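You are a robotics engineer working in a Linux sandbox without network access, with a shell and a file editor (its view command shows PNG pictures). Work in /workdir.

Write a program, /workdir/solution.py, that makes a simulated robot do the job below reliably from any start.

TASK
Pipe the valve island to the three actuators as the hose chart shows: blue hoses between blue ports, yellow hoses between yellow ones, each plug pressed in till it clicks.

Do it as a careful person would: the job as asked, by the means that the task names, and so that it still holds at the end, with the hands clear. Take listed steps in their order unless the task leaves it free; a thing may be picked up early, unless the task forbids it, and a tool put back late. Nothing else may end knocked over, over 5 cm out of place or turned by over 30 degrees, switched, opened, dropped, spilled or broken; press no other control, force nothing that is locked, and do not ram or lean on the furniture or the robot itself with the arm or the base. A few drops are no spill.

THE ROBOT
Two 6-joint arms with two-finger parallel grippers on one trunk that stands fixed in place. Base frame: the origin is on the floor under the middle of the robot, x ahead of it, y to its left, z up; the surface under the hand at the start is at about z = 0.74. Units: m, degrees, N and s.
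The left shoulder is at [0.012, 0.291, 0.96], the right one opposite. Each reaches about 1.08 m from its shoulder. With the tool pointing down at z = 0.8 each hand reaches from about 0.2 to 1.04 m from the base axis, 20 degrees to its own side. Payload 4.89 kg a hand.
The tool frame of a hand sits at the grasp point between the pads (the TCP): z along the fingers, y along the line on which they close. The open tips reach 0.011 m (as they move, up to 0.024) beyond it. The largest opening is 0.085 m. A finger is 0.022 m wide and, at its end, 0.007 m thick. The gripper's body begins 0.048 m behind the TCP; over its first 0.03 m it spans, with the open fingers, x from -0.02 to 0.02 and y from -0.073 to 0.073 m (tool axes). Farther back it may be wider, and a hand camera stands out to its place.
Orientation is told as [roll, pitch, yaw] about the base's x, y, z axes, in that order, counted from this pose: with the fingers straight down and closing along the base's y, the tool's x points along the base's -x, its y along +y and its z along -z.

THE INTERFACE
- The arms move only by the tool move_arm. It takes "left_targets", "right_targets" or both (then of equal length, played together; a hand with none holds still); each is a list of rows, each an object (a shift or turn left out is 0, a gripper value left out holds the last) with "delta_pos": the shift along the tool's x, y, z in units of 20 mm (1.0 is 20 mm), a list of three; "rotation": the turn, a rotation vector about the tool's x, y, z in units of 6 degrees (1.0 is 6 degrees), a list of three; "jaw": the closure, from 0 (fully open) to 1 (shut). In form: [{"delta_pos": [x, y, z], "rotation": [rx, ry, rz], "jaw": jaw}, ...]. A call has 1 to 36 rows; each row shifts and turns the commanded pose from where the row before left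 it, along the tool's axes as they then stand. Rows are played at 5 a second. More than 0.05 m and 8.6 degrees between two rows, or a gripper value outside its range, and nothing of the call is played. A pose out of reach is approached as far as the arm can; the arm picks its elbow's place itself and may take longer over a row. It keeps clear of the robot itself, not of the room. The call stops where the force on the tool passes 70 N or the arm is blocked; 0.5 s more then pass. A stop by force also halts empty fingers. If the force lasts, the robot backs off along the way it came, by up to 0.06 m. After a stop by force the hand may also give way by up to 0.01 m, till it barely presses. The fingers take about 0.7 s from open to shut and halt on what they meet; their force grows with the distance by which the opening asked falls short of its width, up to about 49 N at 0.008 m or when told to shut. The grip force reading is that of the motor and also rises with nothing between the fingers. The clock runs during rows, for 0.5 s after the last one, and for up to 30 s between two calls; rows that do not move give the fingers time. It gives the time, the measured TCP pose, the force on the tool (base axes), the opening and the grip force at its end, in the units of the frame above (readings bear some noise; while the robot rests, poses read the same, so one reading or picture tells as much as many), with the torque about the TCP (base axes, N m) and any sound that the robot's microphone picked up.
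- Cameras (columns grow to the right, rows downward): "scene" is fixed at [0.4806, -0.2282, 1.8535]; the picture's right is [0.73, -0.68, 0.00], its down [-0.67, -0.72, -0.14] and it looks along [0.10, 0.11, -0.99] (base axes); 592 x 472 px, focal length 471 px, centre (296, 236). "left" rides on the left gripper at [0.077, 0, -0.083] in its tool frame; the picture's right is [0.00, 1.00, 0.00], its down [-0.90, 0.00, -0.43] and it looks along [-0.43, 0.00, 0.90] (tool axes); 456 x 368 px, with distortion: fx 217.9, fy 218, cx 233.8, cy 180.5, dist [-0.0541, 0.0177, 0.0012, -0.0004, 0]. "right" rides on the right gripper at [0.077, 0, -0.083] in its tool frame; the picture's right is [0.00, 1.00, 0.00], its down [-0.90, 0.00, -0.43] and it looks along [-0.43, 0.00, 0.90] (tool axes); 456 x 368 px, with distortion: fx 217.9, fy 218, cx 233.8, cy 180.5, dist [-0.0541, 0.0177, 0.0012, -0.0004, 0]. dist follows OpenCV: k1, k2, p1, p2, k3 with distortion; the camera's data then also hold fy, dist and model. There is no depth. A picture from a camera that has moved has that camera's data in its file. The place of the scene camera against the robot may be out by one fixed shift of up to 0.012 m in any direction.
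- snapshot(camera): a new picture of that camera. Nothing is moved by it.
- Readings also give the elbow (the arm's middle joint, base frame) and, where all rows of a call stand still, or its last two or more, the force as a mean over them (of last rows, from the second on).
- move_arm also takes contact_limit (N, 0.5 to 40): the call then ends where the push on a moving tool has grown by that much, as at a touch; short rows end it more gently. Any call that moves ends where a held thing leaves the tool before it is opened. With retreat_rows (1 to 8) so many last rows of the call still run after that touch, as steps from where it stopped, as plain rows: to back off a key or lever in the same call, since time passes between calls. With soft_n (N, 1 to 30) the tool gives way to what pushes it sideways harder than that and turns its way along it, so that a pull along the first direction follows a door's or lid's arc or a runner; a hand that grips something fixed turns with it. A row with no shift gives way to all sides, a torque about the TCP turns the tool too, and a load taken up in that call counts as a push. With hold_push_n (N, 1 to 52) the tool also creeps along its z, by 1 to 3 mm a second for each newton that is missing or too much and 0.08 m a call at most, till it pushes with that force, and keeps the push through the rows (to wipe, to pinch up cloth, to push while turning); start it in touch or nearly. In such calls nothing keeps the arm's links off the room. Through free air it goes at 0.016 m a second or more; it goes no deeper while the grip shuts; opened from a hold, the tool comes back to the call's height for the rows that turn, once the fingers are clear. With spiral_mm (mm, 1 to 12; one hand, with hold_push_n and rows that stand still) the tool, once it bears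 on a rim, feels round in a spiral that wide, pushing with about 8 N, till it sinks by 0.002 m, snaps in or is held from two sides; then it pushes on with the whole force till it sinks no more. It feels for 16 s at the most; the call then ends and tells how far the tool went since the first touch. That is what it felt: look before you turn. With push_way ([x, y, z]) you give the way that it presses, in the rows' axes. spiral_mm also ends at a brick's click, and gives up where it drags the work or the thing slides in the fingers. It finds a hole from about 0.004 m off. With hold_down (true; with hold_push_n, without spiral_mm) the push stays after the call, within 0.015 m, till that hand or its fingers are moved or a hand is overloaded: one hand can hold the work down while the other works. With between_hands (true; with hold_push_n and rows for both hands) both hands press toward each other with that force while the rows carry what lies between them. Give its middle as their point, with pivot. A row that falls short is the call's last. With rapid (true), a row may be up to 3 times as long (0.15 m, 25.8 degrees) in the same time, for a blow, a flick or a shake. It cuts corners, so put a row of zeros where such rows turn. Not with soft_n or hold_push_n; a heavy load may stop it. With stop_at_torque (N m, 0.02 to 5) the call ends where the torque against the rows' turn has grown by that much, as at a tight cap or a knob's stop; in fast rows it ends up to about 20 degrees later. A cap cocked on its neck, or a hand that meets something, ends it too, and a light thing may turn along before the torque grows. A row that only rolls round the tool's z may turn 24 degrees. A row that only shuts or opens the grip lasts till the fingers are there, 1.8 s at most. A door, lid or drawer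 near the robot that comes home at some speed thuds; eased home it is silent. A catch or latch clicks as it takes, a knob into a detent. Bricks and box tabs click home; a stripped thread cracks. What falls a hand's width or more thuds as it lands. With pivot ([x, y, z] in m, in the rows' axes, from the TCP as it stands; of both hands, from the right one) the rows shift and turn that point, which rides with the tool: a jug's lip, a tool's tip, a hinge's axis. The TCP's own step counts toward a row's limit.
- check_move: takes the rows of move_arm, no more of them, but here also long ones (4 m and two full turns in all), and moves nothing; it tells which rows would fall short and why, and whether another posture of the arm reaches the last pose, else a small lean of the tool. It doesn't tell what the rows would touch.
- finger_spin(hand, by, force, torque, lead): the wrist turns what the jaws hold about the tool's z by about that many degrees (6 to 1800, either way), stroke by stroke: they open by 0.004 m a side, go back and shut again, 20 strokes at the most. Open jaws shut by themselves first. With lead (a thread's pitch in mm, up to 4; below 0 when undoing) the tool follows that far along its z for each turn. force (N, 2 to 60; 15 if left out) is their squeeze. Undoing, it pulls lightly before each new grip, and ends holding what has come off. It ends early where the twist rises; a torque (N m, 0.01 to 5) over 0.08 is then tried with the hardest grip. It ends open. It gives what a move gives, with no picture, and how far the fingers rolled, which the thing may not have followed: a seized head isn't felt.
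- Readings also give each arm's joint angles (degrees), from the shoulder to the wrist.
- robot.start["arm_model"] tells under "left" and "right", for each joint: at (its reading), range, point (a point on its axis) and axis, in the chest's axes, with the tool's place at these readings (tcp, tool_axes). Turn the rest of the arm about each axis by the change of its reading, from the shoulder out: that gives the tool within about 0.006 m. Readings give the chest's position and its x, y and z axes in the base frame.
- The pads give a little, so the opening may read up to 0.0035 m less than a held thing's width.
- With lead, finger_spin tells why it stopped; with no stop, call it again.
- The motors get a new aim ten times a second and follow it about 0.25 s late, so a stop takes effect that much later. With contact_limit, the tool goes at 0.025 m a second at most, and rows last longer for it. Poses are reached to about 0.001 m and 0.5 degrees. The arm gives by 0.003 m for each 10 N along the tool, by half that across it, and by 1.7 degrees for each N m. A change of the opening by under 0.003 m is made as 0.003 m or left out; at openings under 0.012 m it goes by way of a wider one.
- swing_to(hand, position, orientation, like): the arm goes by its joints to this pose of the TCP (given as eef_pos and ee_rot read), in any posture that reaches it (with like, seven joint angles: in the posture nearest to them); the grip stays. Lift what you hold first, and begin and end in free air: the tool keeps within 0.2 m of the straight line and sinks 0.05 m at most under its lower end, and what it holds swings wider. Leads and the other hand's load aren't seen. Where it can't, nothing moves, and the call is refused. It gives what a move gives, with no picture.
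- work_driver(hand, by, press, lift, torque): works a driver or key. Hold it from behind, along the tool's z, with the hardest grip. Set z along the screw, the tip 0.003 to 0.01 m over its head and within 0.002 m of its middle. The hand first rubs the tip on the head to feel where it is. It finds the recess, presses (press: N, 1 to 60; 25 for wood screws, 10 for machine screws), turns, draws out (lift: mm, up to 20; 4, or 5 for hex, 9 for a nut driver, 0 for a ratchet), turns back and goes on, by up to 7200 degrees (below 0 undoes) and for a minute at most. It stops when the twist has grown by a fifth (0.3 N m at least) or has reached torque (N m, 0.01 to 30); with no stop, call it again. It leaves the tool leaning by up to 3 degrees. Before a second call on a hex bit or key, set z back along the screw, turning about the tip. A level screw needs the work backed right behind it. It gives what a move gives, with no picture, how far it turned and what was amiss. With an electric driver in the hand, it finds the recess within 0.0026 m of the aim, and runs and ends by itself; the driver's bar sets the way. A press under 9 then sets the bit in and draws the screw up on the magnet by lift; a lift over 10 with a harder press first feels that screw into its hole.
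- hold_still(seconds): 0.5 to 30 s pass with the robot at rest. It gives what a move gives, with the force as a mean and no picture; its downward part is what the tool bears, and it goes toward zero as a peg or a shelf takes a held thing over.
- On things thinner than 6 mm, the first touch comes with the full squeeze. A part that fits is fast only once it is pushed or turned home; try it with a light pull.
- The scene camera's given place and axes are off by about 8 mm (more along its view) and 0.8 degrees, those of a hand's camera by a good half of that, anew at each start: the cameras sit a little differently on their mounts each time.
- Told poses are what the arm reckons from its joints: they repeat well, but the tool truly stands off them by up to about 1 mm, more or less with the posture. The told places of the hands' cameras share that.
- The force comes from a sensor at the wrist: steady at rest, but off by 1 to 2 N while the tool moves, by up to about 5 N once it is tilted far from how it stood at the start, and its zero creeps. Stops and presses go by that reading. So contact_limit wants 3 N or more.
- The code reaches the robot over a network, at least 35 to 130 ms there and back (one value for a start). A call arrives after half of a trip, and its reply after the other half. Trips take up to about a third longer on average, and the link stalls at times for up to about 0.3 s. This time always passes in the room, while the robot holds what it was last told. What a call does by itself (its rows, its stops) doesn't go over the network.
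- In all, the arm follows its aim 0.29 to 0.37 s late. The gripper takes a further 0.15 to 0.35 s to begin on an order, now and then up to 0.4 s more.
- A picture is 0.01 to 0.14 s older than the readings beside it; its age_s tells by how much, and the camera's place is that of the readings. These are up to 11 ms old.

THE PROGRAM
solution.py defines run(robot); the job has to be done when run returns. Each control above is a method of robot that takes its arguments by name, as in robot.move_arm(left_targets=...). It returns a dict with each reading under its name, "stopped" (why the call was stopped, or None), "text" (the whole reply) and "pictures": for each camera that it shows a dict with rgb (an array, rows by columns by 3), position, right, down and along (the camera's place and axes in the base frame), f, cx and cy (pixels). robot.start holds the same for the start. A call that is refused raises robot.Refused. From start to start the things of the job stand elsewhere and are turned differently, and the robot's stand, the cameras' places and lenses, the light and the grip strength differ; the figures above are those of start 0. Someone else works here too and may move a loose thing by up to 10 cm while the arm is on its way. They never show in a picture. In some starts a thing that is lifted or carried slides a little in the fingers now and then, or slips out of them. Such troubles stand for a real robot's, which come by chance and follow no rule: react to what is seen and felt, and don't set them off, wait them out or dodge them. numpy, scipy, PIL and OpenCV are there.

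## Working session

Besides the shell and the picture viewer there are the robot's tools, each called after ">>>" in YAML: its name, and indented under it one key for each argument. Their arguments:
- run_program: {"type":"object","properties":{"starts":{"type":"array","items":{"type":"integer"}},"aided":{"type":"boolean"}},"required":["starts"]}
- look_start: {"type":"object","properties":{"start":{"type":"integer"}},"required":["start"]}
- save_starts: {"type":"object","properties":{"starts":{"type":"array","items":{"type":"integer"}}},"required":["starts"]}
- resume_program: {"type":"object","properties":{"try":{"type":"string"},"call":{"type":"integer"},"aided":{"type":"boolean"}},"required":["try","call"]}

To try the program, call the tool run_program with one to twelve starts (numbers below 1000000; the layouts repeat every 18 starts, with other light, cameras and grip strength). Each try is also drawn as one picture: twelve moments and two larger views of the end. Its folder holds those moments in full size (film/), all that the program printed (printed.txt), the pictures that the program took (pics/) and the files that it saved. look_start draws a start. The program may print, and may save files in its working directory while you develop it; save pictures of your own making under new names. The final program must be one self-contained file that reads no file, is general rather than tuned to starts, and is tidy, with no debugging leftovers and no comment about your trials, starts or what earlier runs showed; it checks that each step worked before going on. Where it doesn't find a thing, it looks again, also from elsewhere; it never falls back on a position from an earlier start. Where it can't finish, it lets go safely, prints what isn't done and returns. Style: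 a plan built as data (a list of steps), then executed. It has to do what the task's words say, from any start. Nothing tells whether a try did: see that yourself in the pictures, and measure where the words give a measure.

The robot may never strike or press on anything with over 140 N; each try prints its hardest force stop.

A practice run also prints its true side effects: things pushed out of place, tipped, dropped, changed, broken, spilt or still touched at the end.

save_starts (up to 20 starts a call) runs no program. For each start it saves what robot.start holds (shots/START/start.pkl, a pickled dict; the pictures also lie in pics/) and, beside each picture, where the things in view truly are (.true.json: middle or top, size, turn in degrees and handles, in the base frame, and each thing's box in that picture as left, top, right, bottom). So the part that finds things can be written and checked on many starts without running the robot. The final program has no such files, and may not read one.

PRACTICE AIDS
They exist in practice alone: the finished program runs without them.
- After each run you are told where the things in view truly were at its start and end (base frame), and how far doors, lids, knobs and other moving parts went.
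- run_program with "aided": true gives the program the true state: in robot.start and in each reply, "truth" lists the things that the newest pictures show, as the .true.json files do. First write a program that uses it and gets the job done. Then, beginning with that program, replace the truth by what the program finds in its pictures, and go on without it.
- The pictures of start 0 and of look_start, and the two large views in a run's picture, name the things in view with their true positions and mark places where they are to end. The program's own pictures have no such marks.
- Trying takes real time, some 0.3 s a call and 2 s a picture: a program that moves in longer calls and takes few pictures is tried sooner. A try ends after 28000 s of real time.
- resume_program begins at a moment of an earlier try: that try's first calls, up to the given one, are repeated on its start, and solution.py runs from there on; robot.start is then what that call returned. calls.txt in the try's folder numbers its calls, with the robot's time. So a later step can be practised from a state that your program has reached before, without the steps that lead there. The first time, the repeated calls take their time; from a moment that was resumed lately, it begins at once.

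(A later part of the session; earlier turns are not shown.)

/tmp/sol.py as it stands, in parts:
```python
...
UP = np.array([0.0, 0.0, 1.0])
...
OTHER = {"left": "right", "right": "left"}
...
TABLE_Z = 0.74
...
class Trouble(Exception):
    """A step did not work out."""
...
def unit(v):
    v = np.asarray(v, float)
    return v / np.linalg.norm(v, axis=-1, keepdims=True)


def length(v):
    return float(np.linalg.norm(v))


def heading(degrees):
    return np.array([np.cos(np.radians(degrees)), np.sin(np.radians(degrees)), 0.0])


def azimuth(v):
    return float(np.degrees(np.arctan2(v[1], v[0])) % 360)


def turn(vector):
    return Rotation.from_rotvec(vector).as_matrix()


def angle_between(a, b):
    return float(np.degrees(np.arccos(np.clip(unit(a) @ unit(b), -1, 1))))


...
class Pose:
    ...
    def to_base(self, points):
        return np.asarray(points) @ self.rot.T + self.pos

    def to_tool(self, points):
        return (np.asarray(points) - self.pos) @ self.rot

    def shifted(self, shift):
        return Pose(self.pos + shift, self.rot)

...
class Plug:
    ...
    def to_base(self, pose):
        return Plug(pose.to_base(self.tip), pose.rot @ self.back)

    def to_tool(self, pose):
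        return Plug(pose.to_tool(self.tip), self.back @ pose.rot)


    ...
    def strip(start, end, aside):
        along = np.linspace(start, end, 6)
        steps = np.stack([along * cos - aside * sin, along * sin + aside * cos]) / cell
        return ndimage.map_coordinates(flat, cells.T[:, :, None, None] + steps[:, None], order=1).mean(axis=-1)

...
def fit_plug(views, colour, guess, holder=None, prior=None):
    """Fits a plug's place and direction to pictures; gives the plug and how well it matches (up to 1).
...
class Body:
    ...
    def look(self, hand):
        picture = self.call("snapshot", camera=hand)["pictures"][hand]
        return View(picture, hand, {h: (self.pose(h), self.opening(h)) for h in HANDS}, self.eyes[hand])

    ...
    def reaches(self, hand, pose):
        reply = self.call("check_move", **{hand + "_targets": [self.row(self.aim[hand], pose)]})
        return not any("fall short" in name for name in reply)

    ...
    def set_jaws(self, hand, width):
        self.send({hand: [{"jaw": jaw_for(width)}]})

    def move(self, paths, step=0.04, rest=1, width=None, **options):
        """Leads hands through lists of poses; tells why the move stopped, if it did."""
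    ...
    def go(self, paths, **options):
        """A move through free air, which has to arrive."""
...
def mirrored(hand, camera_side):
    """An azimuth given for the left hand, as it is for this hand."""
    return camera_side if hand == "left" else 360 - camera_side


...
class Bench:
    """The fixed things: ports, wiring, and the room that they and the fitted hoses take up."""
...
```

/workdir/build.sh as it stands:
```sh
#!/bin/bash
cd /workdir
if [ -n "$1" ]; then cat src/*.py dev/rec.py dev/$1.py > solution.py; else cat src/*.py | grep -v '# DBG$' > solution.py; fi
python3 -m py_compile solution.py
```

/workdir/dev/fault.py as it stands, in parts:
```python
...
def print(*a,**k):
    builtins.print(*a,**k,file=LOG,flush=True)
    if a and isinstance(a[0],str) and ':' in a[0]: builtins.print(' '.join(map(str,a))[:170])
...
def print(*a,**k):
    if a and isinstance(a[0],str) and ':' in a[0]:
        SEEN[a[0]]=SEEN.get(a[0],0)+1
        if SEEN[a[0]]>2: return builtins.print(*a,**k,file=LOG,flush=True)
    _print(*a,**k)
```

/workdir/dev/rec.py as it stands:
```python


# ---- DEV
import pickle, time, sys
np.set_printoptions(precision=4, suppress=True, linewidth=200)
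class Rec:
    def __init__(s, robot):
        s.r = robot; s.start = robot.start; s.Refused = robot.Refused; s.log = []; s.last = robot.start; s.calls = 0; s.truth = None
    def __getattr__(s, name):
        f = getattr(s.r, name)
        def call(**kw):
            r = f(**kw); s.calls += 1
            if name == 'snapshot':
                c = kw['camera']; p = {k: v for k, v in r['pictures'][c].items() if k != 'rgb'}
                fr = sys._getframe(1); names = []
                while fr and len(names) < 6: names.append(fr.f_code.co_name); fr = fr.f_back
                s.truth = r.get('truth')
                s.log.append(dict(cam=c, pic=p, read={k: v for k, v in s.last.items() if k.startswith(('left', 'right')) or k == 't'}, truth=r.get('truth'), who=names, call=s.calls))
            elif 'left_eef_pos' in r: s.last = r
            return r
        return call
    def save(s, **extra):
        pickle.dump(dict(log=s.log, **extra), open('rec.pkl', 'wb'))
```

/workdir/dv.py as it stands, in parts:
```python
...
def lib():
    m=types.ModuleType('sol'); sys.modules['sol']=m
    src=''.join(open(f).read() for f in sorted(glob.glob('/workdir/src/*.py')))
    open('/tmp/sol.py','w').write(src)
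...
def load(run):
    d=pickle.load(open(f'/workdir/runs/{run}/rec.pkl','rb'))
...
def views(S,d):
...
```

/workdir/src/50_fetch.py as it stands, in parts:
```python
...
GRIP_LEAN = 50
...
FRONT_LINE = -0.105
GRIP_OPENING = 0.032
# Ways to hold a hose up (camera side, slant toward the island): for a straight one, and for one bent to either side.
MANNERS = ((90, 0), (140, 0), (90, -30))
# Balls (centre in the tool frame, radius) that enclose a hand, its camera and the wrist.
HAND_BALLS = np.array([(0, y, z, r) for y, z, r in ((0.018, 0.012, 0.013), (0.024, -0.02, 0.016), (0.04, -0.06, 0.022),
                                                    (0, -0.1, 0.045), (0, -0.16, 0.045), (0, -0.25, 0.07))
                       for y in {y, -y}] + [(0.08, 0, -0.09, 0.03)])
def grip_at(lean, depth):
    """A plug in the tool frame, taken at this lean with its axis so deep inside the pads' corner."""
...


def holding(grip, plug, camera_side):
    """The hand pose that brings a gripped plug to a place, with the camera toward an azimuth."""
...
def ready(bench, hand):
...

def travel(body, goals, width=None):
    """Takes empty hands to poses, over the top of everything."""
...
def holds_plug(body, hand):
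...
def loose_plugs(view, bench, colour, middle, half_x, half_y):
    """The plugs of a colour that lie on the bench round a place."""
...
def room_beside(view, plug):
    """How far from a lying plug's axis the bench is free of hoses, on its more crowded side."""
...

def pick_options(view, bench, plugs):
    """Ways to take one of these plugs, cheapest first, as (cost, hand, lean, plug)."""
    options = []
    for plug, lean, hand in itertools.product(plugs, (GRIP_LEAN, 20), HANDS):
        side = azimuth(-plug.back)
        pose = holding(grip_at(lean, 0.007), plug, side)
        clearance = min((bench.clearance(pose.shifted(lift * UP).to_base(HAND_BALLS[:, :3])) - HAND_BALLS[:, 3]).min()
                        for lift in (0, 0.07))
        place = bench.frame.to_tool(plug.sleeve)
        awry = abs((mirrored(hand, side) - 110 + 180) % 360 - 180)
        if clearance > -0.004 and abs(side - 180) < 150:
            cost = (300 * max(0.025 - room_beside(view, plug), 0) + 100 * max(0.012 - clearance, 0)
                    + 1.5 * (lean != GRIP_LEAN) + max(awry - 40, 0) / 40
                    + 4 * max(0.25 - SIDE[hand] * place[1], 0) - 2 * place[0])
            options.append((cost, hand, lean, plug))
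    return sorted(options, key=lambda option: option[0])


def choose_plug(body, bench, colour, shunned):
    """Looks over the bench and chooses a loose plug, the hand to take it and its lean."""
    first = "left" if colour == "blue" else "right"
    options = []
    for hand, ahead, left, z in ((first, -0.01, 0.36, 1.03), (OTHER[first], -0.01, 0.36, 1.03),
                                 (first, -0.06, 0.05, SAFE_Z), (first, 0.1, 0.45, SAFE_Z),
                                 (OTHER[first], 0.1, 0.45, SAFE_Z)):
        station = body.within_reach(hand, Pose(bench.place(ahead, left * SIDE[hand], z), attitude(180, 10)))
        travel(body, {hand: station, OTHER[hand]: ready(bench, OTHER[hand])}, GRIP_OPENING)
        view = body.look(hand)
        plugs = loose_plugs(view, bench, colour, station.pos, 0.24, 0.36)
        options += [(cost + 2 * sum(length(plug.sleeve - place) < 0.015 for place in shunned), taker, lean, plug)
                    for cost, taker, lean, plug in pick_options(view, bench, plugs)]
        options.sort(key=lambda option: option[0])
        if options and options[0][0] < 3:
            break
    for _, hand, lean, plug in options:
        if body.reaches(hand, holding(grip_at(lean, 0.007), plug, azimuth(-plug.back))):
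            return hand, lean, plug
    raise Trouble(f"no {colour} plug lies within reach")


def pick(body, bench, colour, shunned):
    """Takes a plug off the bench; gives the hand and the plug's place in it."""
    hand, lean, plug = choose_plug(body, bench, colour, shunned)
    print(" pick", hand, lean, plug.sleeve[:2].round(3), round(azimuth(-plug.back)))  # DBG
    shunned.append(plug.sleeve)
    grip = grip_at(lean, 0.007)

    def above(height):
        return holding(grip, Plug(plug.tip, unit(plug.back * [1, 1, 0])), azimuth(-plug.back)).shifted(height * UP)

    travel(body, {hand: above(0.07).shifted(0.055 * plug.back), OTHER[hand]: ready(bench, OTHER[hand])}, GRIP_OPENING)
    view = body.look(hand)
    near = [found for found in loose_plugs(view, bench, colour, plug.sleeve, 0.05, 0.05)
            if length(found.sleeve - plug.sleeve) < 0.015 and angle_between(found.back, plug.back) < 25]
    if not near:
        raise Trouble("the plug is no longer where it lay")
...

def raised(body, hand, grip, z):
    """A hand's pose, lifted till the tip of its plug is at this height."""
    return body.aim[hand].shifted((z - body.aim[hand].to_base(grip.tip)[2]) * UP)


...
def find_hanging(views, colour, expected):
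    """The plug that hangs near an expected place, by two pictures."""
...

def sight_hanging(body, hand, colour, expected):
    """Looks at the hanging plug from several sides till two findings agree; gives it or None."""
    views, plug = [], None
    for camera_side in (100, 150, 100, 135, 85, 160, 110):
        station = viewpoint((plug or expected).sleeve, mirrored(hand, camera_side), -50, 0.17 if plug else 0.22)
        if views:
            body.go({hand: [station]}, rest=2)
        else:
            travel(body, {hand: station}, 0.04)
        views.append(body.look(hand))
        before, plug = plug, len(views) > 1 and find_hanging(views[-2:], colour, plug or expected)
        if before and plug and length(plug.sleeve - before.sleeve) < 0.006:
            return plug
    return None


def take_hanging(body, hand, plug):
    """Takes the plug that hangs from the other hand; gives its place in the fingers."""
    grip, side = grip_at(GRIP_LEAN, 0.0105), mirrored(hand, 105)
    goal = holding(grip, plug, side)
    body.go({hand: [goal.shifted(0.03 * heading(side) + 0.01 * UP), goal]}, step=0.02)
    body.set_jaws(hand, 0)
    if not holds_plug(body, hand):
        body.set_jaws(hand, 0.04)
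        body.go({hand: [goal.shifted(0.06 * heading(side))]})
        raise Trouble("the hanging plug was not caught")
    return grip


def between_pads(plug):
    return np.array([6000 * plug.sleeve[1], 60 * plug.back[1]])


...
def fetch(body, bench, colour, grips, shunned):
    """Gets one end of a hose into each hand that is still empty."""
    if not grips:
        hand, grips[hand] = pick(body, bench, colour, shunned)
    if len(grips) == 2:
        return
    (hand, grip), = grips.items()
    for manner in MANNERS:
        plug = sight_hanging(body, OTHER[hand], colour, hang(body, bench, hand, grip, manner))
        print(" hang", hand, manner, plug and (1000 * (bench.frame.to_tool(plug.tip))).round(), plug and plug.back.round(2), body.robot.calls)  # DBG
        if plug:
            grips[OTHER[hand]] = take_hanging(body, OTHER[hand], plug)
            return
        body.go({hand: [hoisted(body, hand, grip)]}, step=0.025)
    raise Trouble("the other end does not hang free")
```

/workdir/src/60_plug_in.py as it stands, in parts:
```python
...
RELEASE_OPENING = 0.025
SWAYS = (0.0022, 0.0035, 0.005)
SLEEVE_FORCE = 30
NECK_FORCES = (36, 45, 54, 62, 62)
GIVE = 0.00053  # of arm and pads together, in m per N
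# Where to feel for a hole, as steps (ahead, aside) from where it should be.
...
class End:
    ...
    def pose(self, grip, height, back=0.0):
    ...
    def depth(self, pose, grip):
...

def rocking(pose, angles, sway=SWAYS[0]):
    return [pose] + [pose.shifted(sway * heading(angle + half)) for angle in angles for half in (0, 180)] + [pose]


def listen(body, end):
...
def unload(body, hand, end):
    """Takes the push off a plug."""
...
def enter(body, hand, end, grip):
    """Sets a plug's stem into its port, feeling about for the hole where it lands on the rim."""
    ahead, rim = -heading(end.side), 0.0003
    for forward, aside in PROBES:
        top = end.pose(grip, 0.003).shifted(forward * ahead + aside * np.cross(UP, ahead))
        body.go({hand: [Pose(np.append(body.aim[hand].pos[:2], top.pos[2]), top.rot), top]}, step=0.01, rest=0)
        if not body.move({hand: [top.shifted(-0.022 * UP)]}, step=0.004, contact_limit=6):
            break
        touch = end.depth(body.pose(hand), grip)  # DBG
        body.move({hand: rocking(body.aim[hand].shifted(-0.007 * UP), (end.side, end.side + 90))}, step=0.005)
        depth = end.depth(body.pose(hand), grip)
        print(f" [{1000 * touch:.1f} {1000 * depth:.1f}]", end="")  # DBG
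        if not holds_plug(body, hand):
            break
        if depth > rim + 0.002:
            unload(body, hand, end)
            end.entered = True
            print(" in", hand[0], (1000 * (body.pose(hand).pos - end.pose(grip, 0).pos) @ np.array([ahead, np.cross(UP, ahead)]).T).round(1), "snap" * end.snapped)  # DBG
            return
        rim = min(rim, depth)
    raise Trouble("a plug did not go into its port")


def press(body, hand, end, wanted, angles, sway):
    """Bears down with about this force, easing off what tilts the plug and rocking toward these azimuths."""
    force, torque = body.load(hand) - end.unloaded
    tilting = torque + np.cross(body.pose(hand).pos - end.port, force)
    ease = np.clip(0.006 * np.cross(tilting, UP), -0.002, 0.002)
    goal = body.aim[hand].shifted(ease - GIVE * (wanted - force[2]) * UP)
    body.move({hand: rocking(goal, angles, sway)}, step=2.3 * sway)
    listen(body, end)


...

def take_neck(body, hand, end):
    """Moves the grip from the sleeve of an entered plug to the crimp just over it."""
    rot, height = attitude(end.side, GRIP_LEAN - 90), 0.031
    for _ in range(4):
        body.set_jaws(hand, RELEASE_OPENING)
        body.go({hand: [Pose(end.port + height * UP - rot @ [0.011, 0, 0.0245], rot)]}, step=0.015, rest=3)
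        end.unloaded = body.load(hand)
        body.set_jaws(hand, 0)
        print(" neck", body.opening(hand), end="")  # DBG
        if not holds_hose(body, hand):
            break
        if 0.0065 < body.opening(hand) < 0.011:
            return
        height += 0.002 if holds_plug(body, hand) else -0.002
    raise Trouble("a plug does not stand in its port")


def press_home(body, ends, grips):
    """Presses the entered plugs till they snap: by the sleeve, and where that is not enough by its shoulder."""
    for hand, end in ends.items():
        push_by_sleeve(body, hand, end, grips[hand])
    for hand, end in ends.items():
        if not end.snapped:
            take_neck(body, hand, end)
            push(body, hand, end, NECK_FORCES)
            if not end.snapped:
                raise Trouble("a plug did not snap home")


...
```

```bash
cd /workdir
grep -h -o "depth [0-4]\.[0-9].\{0,60\}" runs/02[2-5]*/log.txt; grep -B3 -A2 -h "depth [0-4]\.[0-9]" runs/02[2-5]*/log.txt | cut -c1-200 | head -40; grep -h -o "\] in [lr]" runs/02[2-5]*/log.txt | wc -l;  grep -h -o "\[[-0-9. ]*\] in [lr]" runs/02[2-5]*/log.txt | awk '{print int($2)}' | sort -n | uniq -c
```

```text
depth 4.7 29N/0.3 24N/3.8 l
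depth 4.9 24N/2.0 26N/4.7 l
depth 4.5 30N/0.2 31N/0.4 r
depth 4.6 30N/0.3 30N/0.6 r
 grip l 14.1 fwd 0.5 up 1.1 1deg m0.98 grip r 16.1 fwd -1.0 up 0.8 0deg m0.98 hover l 0.2 0.11 hover r -0.1 -0.08 [0.6 0.6] [0.8 0.7] [3.9 4.6] in l [-1.2  0.3]
 [1.3 1.3] [1.5 4.4] in r [1.3 0.3]
 31N/0.2 29N/0.3 l
 depth 4.7 29N/0.3 24N/3.8 l
 depth 8.2 24N/3.7 29N/5.2 r
 depth 9.0 neck 0.0084 35N/0.2 28N/4.2 l snap
--
 grip l 16.1 fwd -2.0 up -1.0 6deg m0.91 grip r 14.1 fwd -0.9 up 1.0 0deg m0.91 hover l -0.2 0.00 hover r -0.1 0.05 [-0.7 -0.7] [-0.5 2.6] in l [2.5 0.6]
 [1.5 1.5] [1.8 1.9] [1.7 1.7] [1.8 1.9] [1.8 1.9] [1.9 1.9] [6.1 7.7] in r [-0.8  0.4]
 28N/2.4 28N/2.8 l
 depth 4.9 24N/2.0 26N/4.7 l
 depth 9.1 26N/3.3 26N/5.0 r snap
 depth 12.4 neck 0.0077 34N/0.2 33N/2.6 l snap
--
 [0.9 0.9] [1.0 1.0] [3.5 4.4] in r [-3.2 -0.8] 
 21N/3.5 28N/4.7 l
 depth 8.5 30N/0.2 30N/0.3 r
 depth 4.5 30N/0.2 31N/0.4 r
 depth 4.6 30N/0.3 30N/0.6 r
 depth 5.0blue hose of valve 1: a plug is stuck at the mouth of its port
 at call 308
369
     18 2
     79 3
    118 4
     72 5
     43 6
     23 7
      1 8
      4 10
     10 11
      1 12
```

```bash
cd /workdir && cat ik.py | head -50; grep -h -B2 "did not reach" runs/025*/log.txt | cut -c1-200; grep -h -B3 "87 N" runs/025_start117/log.txt | cut -c1-250; grep -h " hang " runs/025*/log.txt | sed 's/.* hang/hang/' | cut -c1-90 | sort | awk 'NR%3==0' | head -50
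```

```text
import numpy as np
def slack(hand,pose):
    sg=1 if hand=='left' else -1
    W=pose.pos-0.242*pose.rot[:,2]-[0.06,0.42*sg,0.96]
    r=np.hypot(*W[:2]); a=np.arctan2(W[1],W[0])+sg*np.arcsin(0.1333/r)
    rad=np.array([np.cos(a),np.sin(a),0]); n=np.cross([0,0,1.],rad)
    ax=np.cross(pose.rot[:,2],n); s=np.linalg.norm(ax); ax/=s
    P=W-0.0997*ax
    return 0.817-np.hypot(P@rad,P[2]), np.degrees(np.arcsin(min(s,1)))
blue hose of valve 2 716.9 452
 pick right 50 [ 0.78  -0.422] 217
blue hose of valve 2: the right hand did not reach its goal
 at call 461
 pick right 50 [ 0.78  -0.422] 217
blue hose of valve 2: the right hand did not reach its goal
--
 at call 337
 pick left 50 [0.832 0.356] 115
yellow hose of valve 1: the left hand did not reach its goal
 at call 348
 pick left 50 [0.832 0.356] 114
yellow hose of valve 1: the left hand did not reach its goal
--
blue hose of valve 2 711.7 485
 pick left 50 [ 0.671 -0.021] 90
blue hose of valve 2: the left hand did not reach its goal
 hang right (90, 0) None None 137
 hang right (140, 0) None None 155
 hang right (90, -30) [-126.  115.  -64.] [0.49 0.56 0.67] 167
<STOP stopped in row 9 (left hand): the force on the tool passed i @168>yellow hose of valve 3: a move was stopped: stopped in row 9 (left hand): the force on the tool passed its limit at 87 N (the readings are from after the stop); the commanded pos
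hang free
hang free
hang free
hang free
hang free
hang free
hang left (140, 0) None None 1155
hang left (140, 0) None None 1335
hang left (140, 0) None None 465
hang left (140, 0) None None 571
hang left (140, 0) None None 839
hang left (140, 0) [-119. -129.   32.] [ 0.21 -0.4   0.89] 673
hang left (90, -30) None None 1113
hang left (90, -30) None None 1293
hang left (90, -30) None None 857
hang left (90, -30) [ -53. -119.   24.] [-0.1  -0.39  0.91] 421
hang left (90, -30) [ -92. -135.    0.] [-0.24 -0.17  0.96] 581
hang left (90, -30) [-48. -88.   9.] [ 0.14 -0.56  0.82] 1351
hang left (90, 0) None None 1135
hang left (90, 0) None None 1315
hang left (90, 0) None None 447
hang left (90, 0) None None 549
hang left (90, 0) None None 659
hang left (90, 0) None None 895
hang left (90, 0) [ -84. -157.    4.] [-0.04  0.03  1.  ] 229
hang left (90, 0) [ -88. -156.    1.] [-0.06 -0.01  1.  ] 277
hang left (90, 0) [ -89. -158.    2.] [-0.07  0.03  1.  ] 211
hang left (90, 0) [ -91. -163.   13.] [-0.02  0.11  0.99] 301
hang left (90, 0) [ -93. -155.   -2.] [-0.04  0.03  1.  ] 256
hang left (90, 0) [ -93. -160.    2.] [-0.04  0.05  1.  ] 162
hang left (90, 0) [ -96. -156.    7.] [-0.05 -0.02  1.  ] 217
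hang left (90, 0) [-150. -130.   14.] [-0.1  -0.27  0.96] 411
hang right (140, 0) None None 155
hang right (140, 0) None None 595
hang right (140, 0) None None 707
hang right (140, 0) None None 854
hang right (140, 0) [-116.  131.   18.] [0.12 0.3  0.95] 380
hang right (90, -30) None None 613
hang right (90, -30) None None 760
hang right (90, -30) None None 928
hang right (90, -30) [-37.  85.  -2.] [-0.03  0.39  0.92] 725
hang right (90, -30) [-87. 137.  -2.] [-0.07 -0.03  1.  ] 1560
hang right (90, 0) None None 1475
hang right (90, 0) None None 521
hang right (90, 0) None None 633
hang right (90, 0) None None 724
hang right (90, 0) None None 892
hang right (90, 0) [-118.  128.   20.] [0.11 0.49 0.86] 536
hang right (90, 0) [-130.  117.   16.] [-0.09  0.52  0.85] 441
hang right (90, 0) [-90. 145.   8.] [0.   0.23 0.97] 689
```

```bash
cd /workdir && mkdir -p bak/025 && cp src/*.py bak/025/ && python3 - <<'E'
import re
p='src/60_plug_in.py'; s=open(p).read()
s=s.replace('''SWAYS = (0.0022, 0.0035, 0.005)
SLEEVE_FORCE = 30
NECK_FORCES = (36, 45, 54, 62, 62)
''','''TWIST = 7
# Pushes as (force, sideways sway): the first ones, harder ones, and those on the plug's shoulder.
FIRST_PUSHES = ((24, 0.0), (30, 0.001), (30, 0.002), (30, 0.0035))
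FIRM_PUSHES = ((36, 0.001), (42, 0.001))
NECK_PUSHES = ((36, 0.0), (44, 0.001), (52, 0.001), (58, 0.001))
''')
s=s.replace('''def rocking(pose, angles, sway=SWAYS[0]):
    return [pose] + [pose.shifted(sway * heading(angle + half)) for angle in angles for half in (0, 180)] + [pose]
''','''def wiggling(pose, end, sway, twist):
    """Poses that sway a plug to all four sides and twist it to and fro about its port."""
    poses = [pose]
    for angle, sign in ((0, 1), (180, -1), (90, 1), (270, -1)):
        spin = turn(np.radians(sign * twist) * UP)
        poses.append(Pose(end.port + spin @ (pose.pos - end.port) + sway * heading(end.side + angle), spin @ pose.rot))
    return poses + [pose]
''')
s=s.replace('''rocking(body.aim[hand].shifted(-0.007 * UP), (end.side, end.side + 90))}''','''wiggling(body.aim[hand].shifted(-0.007 * UP), end, 0.0022, 0)}''')
a=s.index('def press(body'); b=s.index('def take_neck')
s=s[:a]+'''def pressing(body, hand, end, wanted):
    """The aim at which a hand bears down with about this force, eased off what tilts the plug."""
    force, torque = body.load(hand) - end.unloaded
    tilting = torque + np.cross(body.pose(hand).pos - end.port, force)
    ease = np.clip(0.006 * np.cross(tilting, UP), -0.002, 0.002)
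    return body.aim[hand].shifted(ease - GIVE * (wanted - force[2]) * UP)


def press(body, hand, end, wanted, sway):
    """Bears down on a plug and twists it, which keeps it from jamming."""
    body.move({hand: [pressing(body, hand, end, wanted)]}, step=0.005, rest=2)
    print(f" {(body.load(hand) - end.unloaded)[0, 2]:.0f}", end="")  # DBG
    body.move({hand: wiggling(pressing(body, hand, end, wanted), end, sway, TWIST)}, step=0.005, rest=2)
    listen(body, end)


def push(body, hand, end, pushes):
    """Presses harder and harder till the plug snaps, and then settles it on the bottom of its port."""
    start = body.pose(hand).pos[2]
    for wanted, sway in pushes:
        if end.snapped or start - body.pose(hand).pos[2] > 0.012:
            break
        press(body, hand, end, wanted, sway)
        print(f"~{(body.load(hand) - end.unloaded)[0, 2]:.0f}N/{1000 * (start - body.pose(hand).pos[2]):.1f}", end="")  # DBG
    if end.snapped:
        print(" snap", end="")  # DBG
        press(body, hand, end, *FIRST_PUSHES[0])
        print(f"~{(body.load(hand) - end.unloaded)[0, 2]:.0f}N/{1000 * (start - body.pose(hand).pos[2]):.1f}", end="")  # DBG
    unload(body, hand, end)
    print("", hand[0])  # DBG


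def push_by_sleeve(body, hand, end, grip):
    """Pushes an entered plug on till it snaps or is deep enough to stand by itself."""
    push(body, hand, end, FIRST_PUSHES)
    print(f" depth {1000 * end.depth(body.pose(hand), grip):.1f}", end="")  # DBG
    if not end.snapped:
        if end.depth(body.pose(hand), grip) < 0.005:
            raise Trouble("a plug is stuck at the mouth of its port")
        push(body, hand, end, FIRM_PUSHES)


'''+s[b:]
s=s.replace("push(body, hand, end, NECK_FORCES)","push(body, hand, end, NECK_PUSHES)")
open(p,'w').write(s)

p='src/50_fetch.py'; s=open(p).read()
s=s.replace('''def pick_options(view, bench, plugs):''','''def over(plug, lean, height, back=0.0):
    """The pose of a hand that takes a lying plug, raised by a height and drawn back along the hose."""
    level = Plug(plug.tip + height * UP + back * plug.back, unit(plug.back * [1, 1, 0]))
    return holding(grip_at(lean, 0.007), level, azimuth(-plug.back))


def elbow_room(bench, pose):
    """How far a hand at this pose stays from the fixed things and the fitted hoses."""
    return (bench.clearance(pose.to_base(HAND_BALLS[:, :3])) - HAND_BALLS[:, 3]).min()


def pick_options(view, bench, plugs):''')
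s=s.replace('''        pose = holding(grip_at(lean, 0.007), plug, side)
        clearance = min((bench.clearance(pose.shifted(lift * UP).to_base(HAND_BALLS[:, :3])) - HAND_BALLS[:, 3]).min()
                        for lift in (0, 0.07))
''','''        clearance = min(elbow_room(bench, over(plug, lean, height)) for height in (0, 0.07))
''')
s=s.replace('''        if body.reaches(hand, holding(grip_at(lean, 0.007), plug, azimuth(-plug.back))):
''','''        if all(body.reaches(hand, over(plug, lean, *offset)) for offset in ((0, 0), (0.07, 0), OUTLOOK)):
''')
a=s.index('    grip = grip_at(lean, 0.007)\n\n    def above'); b=s.index('def raised')
s=s[:a]+'''    travel(body, {hand: over(plug, lean, *OUTLOOK), OTHER[hand]: ready(bench, OTHER[hand])}, GRIP_OPENING)
    view = body.look(hand)
    near = [found for found in loose_plugs(view, bench, colour, plug.sleeve, 0.05, 0.05)
            if length(found.sleeve - plug.sleeve) < 0.015 and angle_between(found.back, plug.back) < 25]
    if not near:
        raise Trouble("the plug is no longer where it lay")
    plug = near[0]
    width = float(np.clip(2 * (room_beside(view, plug) - 0.009), 0.023, GRIP_OPENING))
    body.go({hand: [over(plug, lean, 0.016)]}, width={hand: width})
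    seen, match = fit_plug([body.look(hand)], colour, plug, prior=lying)
    if match < 0.6 or length(seen.sleeve - plug.sleeve) > 0.006:
        body.go({hand: [over(plug, lean, 0.07)]})
        raise Trouble("the plug is not between the fingers")
    body.move({hand: [over(plug, lean, 0.009), over(plug, lean, -0.003)]}, step=0.005, contact_limit=5)
    height = body.pose(hand).pos[2] - over(plug, lean, 0).pos[2]
    if height < 0.004:
        body.move({hand: [over(plug, lean, max(height, -0.001) + 0.0013)]}, rest=0)
        body.set_jaws(hand, 0)
        body.go({hand: [over(plug, lean, 0.05)]}, step=0.015)
        if holds_plug(body, hand):
            return hand, grip_at(lean, 0.007)
    body.set_jaws(hand, GRIP_OPENING)
    body.go({hand: [over(plug, lean, 0.07)]})
    raise Trouble("the plug was not caught")


'''+s[b:]
s=s.replace('''GRIP_OPENING = 0.032
''','''GRIP_OPENING = 0.032
OUTLOOK = (0.07, 0.055)  # how far over and behind a lying plug the hand stands to look at it
''')
s=s.replace('''def sight_hanging(body, hand, colour, expected):''','''def taking(hand, plug, back=0.0):
    """The pose of a hand that takes a hanging plug, drawn back from it by a distance."""
    side = mirrored(hand, 105)
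    return holding(grip_at(GRIP_LEAN, 0.0105), plug, side).shifted(back * (heading(side) + UP / 3))


def hangs_free(bench, hand, plug):
    """Whether a hand can take this plug without touching the bench or what stands on it."""
    goal = taking(hand, plug)
    lowest = (goal.to_base(HAND_BALLS[:, :3])[:, 2] - HAND_BALLS[:, 3]).min()
    return angle_between(plug.back, UP) < 42 and lowest > TABLE_Z + 0.01 and elbow_room(bench, goal) > -0.004


def sight_hanging(body, bench, hand, colour, expected):''')
s=s.replace('''        before, plug = plug, len(views) > 1 and find_hanging(views[-2:], colour, plug or expected)
''','''        before, plug = plug, len(views) > 1 and find_hanging(views[-2:], colour, plug or expected)
        if plug and not hangs_free(bench, hand, plug):
            print(" notfree", (1000 * (bench.frame.to_tool(plug.tip))).round(), plug.back.round(2), end="")  # DBG
            plug = None
''')
a=s.index('    grip, side = grip_at(GRIP_LEAN, 0.0105), mirrored(hand, 105)'); b=s.index('def between_pads')
s=s[:a]+'''    body.go({hand: [taking(hand, plug, 0.03)]}, step=0.02, rest=0)
    if not body.move({hand: [taking(hand, plug)]}, step=0.005, contact_limit=12):
        body.set_jaws(hand, 0)
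        if holds_plug(body, hand):
            return grip_at(GRIP_LEAN, 0.0105)
        body.set_jaws(hand, 0.04)
    body.go({hand: [taking(hand, plug, 0.06)]})
    raise Trouble("the hanging plug was not caught")


'''+s[b:]
s=s.replace("sight_hanging(body, OTHER[hand], colour,","sight_hanging(body, bench, OTHER[hand], colour,")
open(p,'w').write(s)
E
cat > /tmp/t.py <<'E'
import sys; sys.path.insert(0,'/workdir')
from dv import *
import re,pickle
S=lib()
for f in sorted(glob.glob('/workdir/runs/025*/log.txt')):
    d=pickle.load(open(f.replace('log.txt','rec.pkl'),'rb')); b=S.Bench(d['ports'],d['wiring'])
    for m in re.finditer(r' hang (\w+) \(.*?\) \[(.*?)\] \[(.*?)\]',open(f).read()):
        h=S.OTHER[m.group(1)]; tip=b.frame.to_base(np.array(m.group(2).split(),float)/1000); back=S.unit(np.array(m.group(3).split(),float))
        p=S.Plug(tip,back); g=S.taking(h,p)
        low=(g.to_base(S.HAND_BALLS[:,:3])[:,2]-S.HAND_BALLS[:,3]).min()-.74
        if not S.hangs_free(b,h,p) or low<.04 or S.elbow_room(b,g)<.01: print(f[-18:-8],m.group(0),S.hangs_free(b,h,p),round(low,3),round(S.elbow_room(b,g),3),round(S.angle_between(back,S.UP)))
E
python3 /tmp/t.py
```

```text
5_start117  hang right (90, -30) [-126.  115.  -64.] [0.49 0.56 0.67] False -0.066 0.033 48
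5_start117  hang right (90, 0) [-118.  128.   20.] [0.11 0.49 0.86] True 0.037 0.055 30
5_start120  hang left (90, 0) [-130. -131.    8.] [-0.04 -0.38  0.92] True 0.039 0.066 23
5_start123  hang right (90, -30) [-37.  85.  -2.] [-0.03  0.39  0.92] True 0.028 0.011 23
5_start123  hang left (90, -30) [-48. -88.   9.] [ 0.14 -0.56  0.82] True 0.015 0.015 35
5_start125  hang right (90, 0) [-130.  117.   16.] [-0.09  0.52  0.85] True 0.023 0.068 32
```

```bash
cd /workdir && ./build.sh main
cat > chk.py <<'E'
"""chk.py RUN: per start, whether all plugs are truly seated in the right ports (aided dev runs)."""
import glob,pickle,sys,re,numpy as np
for f in sorted(glob.glob(f'/workdir/runs/{sys.argv[1]}_*/rec.pkl')):
    d=pickle.load(open(f,'rb')); t=open(f.replace('rec.pkl','log.txt')).read()
    print(f.split('/')[-2], 'necks',len(re.findall(r'(?: neck [\d.]+)+',t)), 'stops',t.count('the force on'), 'slips',t.count('<STOP stopped')-t.count('<STOP stopped in row 0'), t.strip().split('\n')[-1][:80])
    if d.get('end') and len(sys.argv)>2: print(d['end'][0])
E
```

```text
(no output)
```

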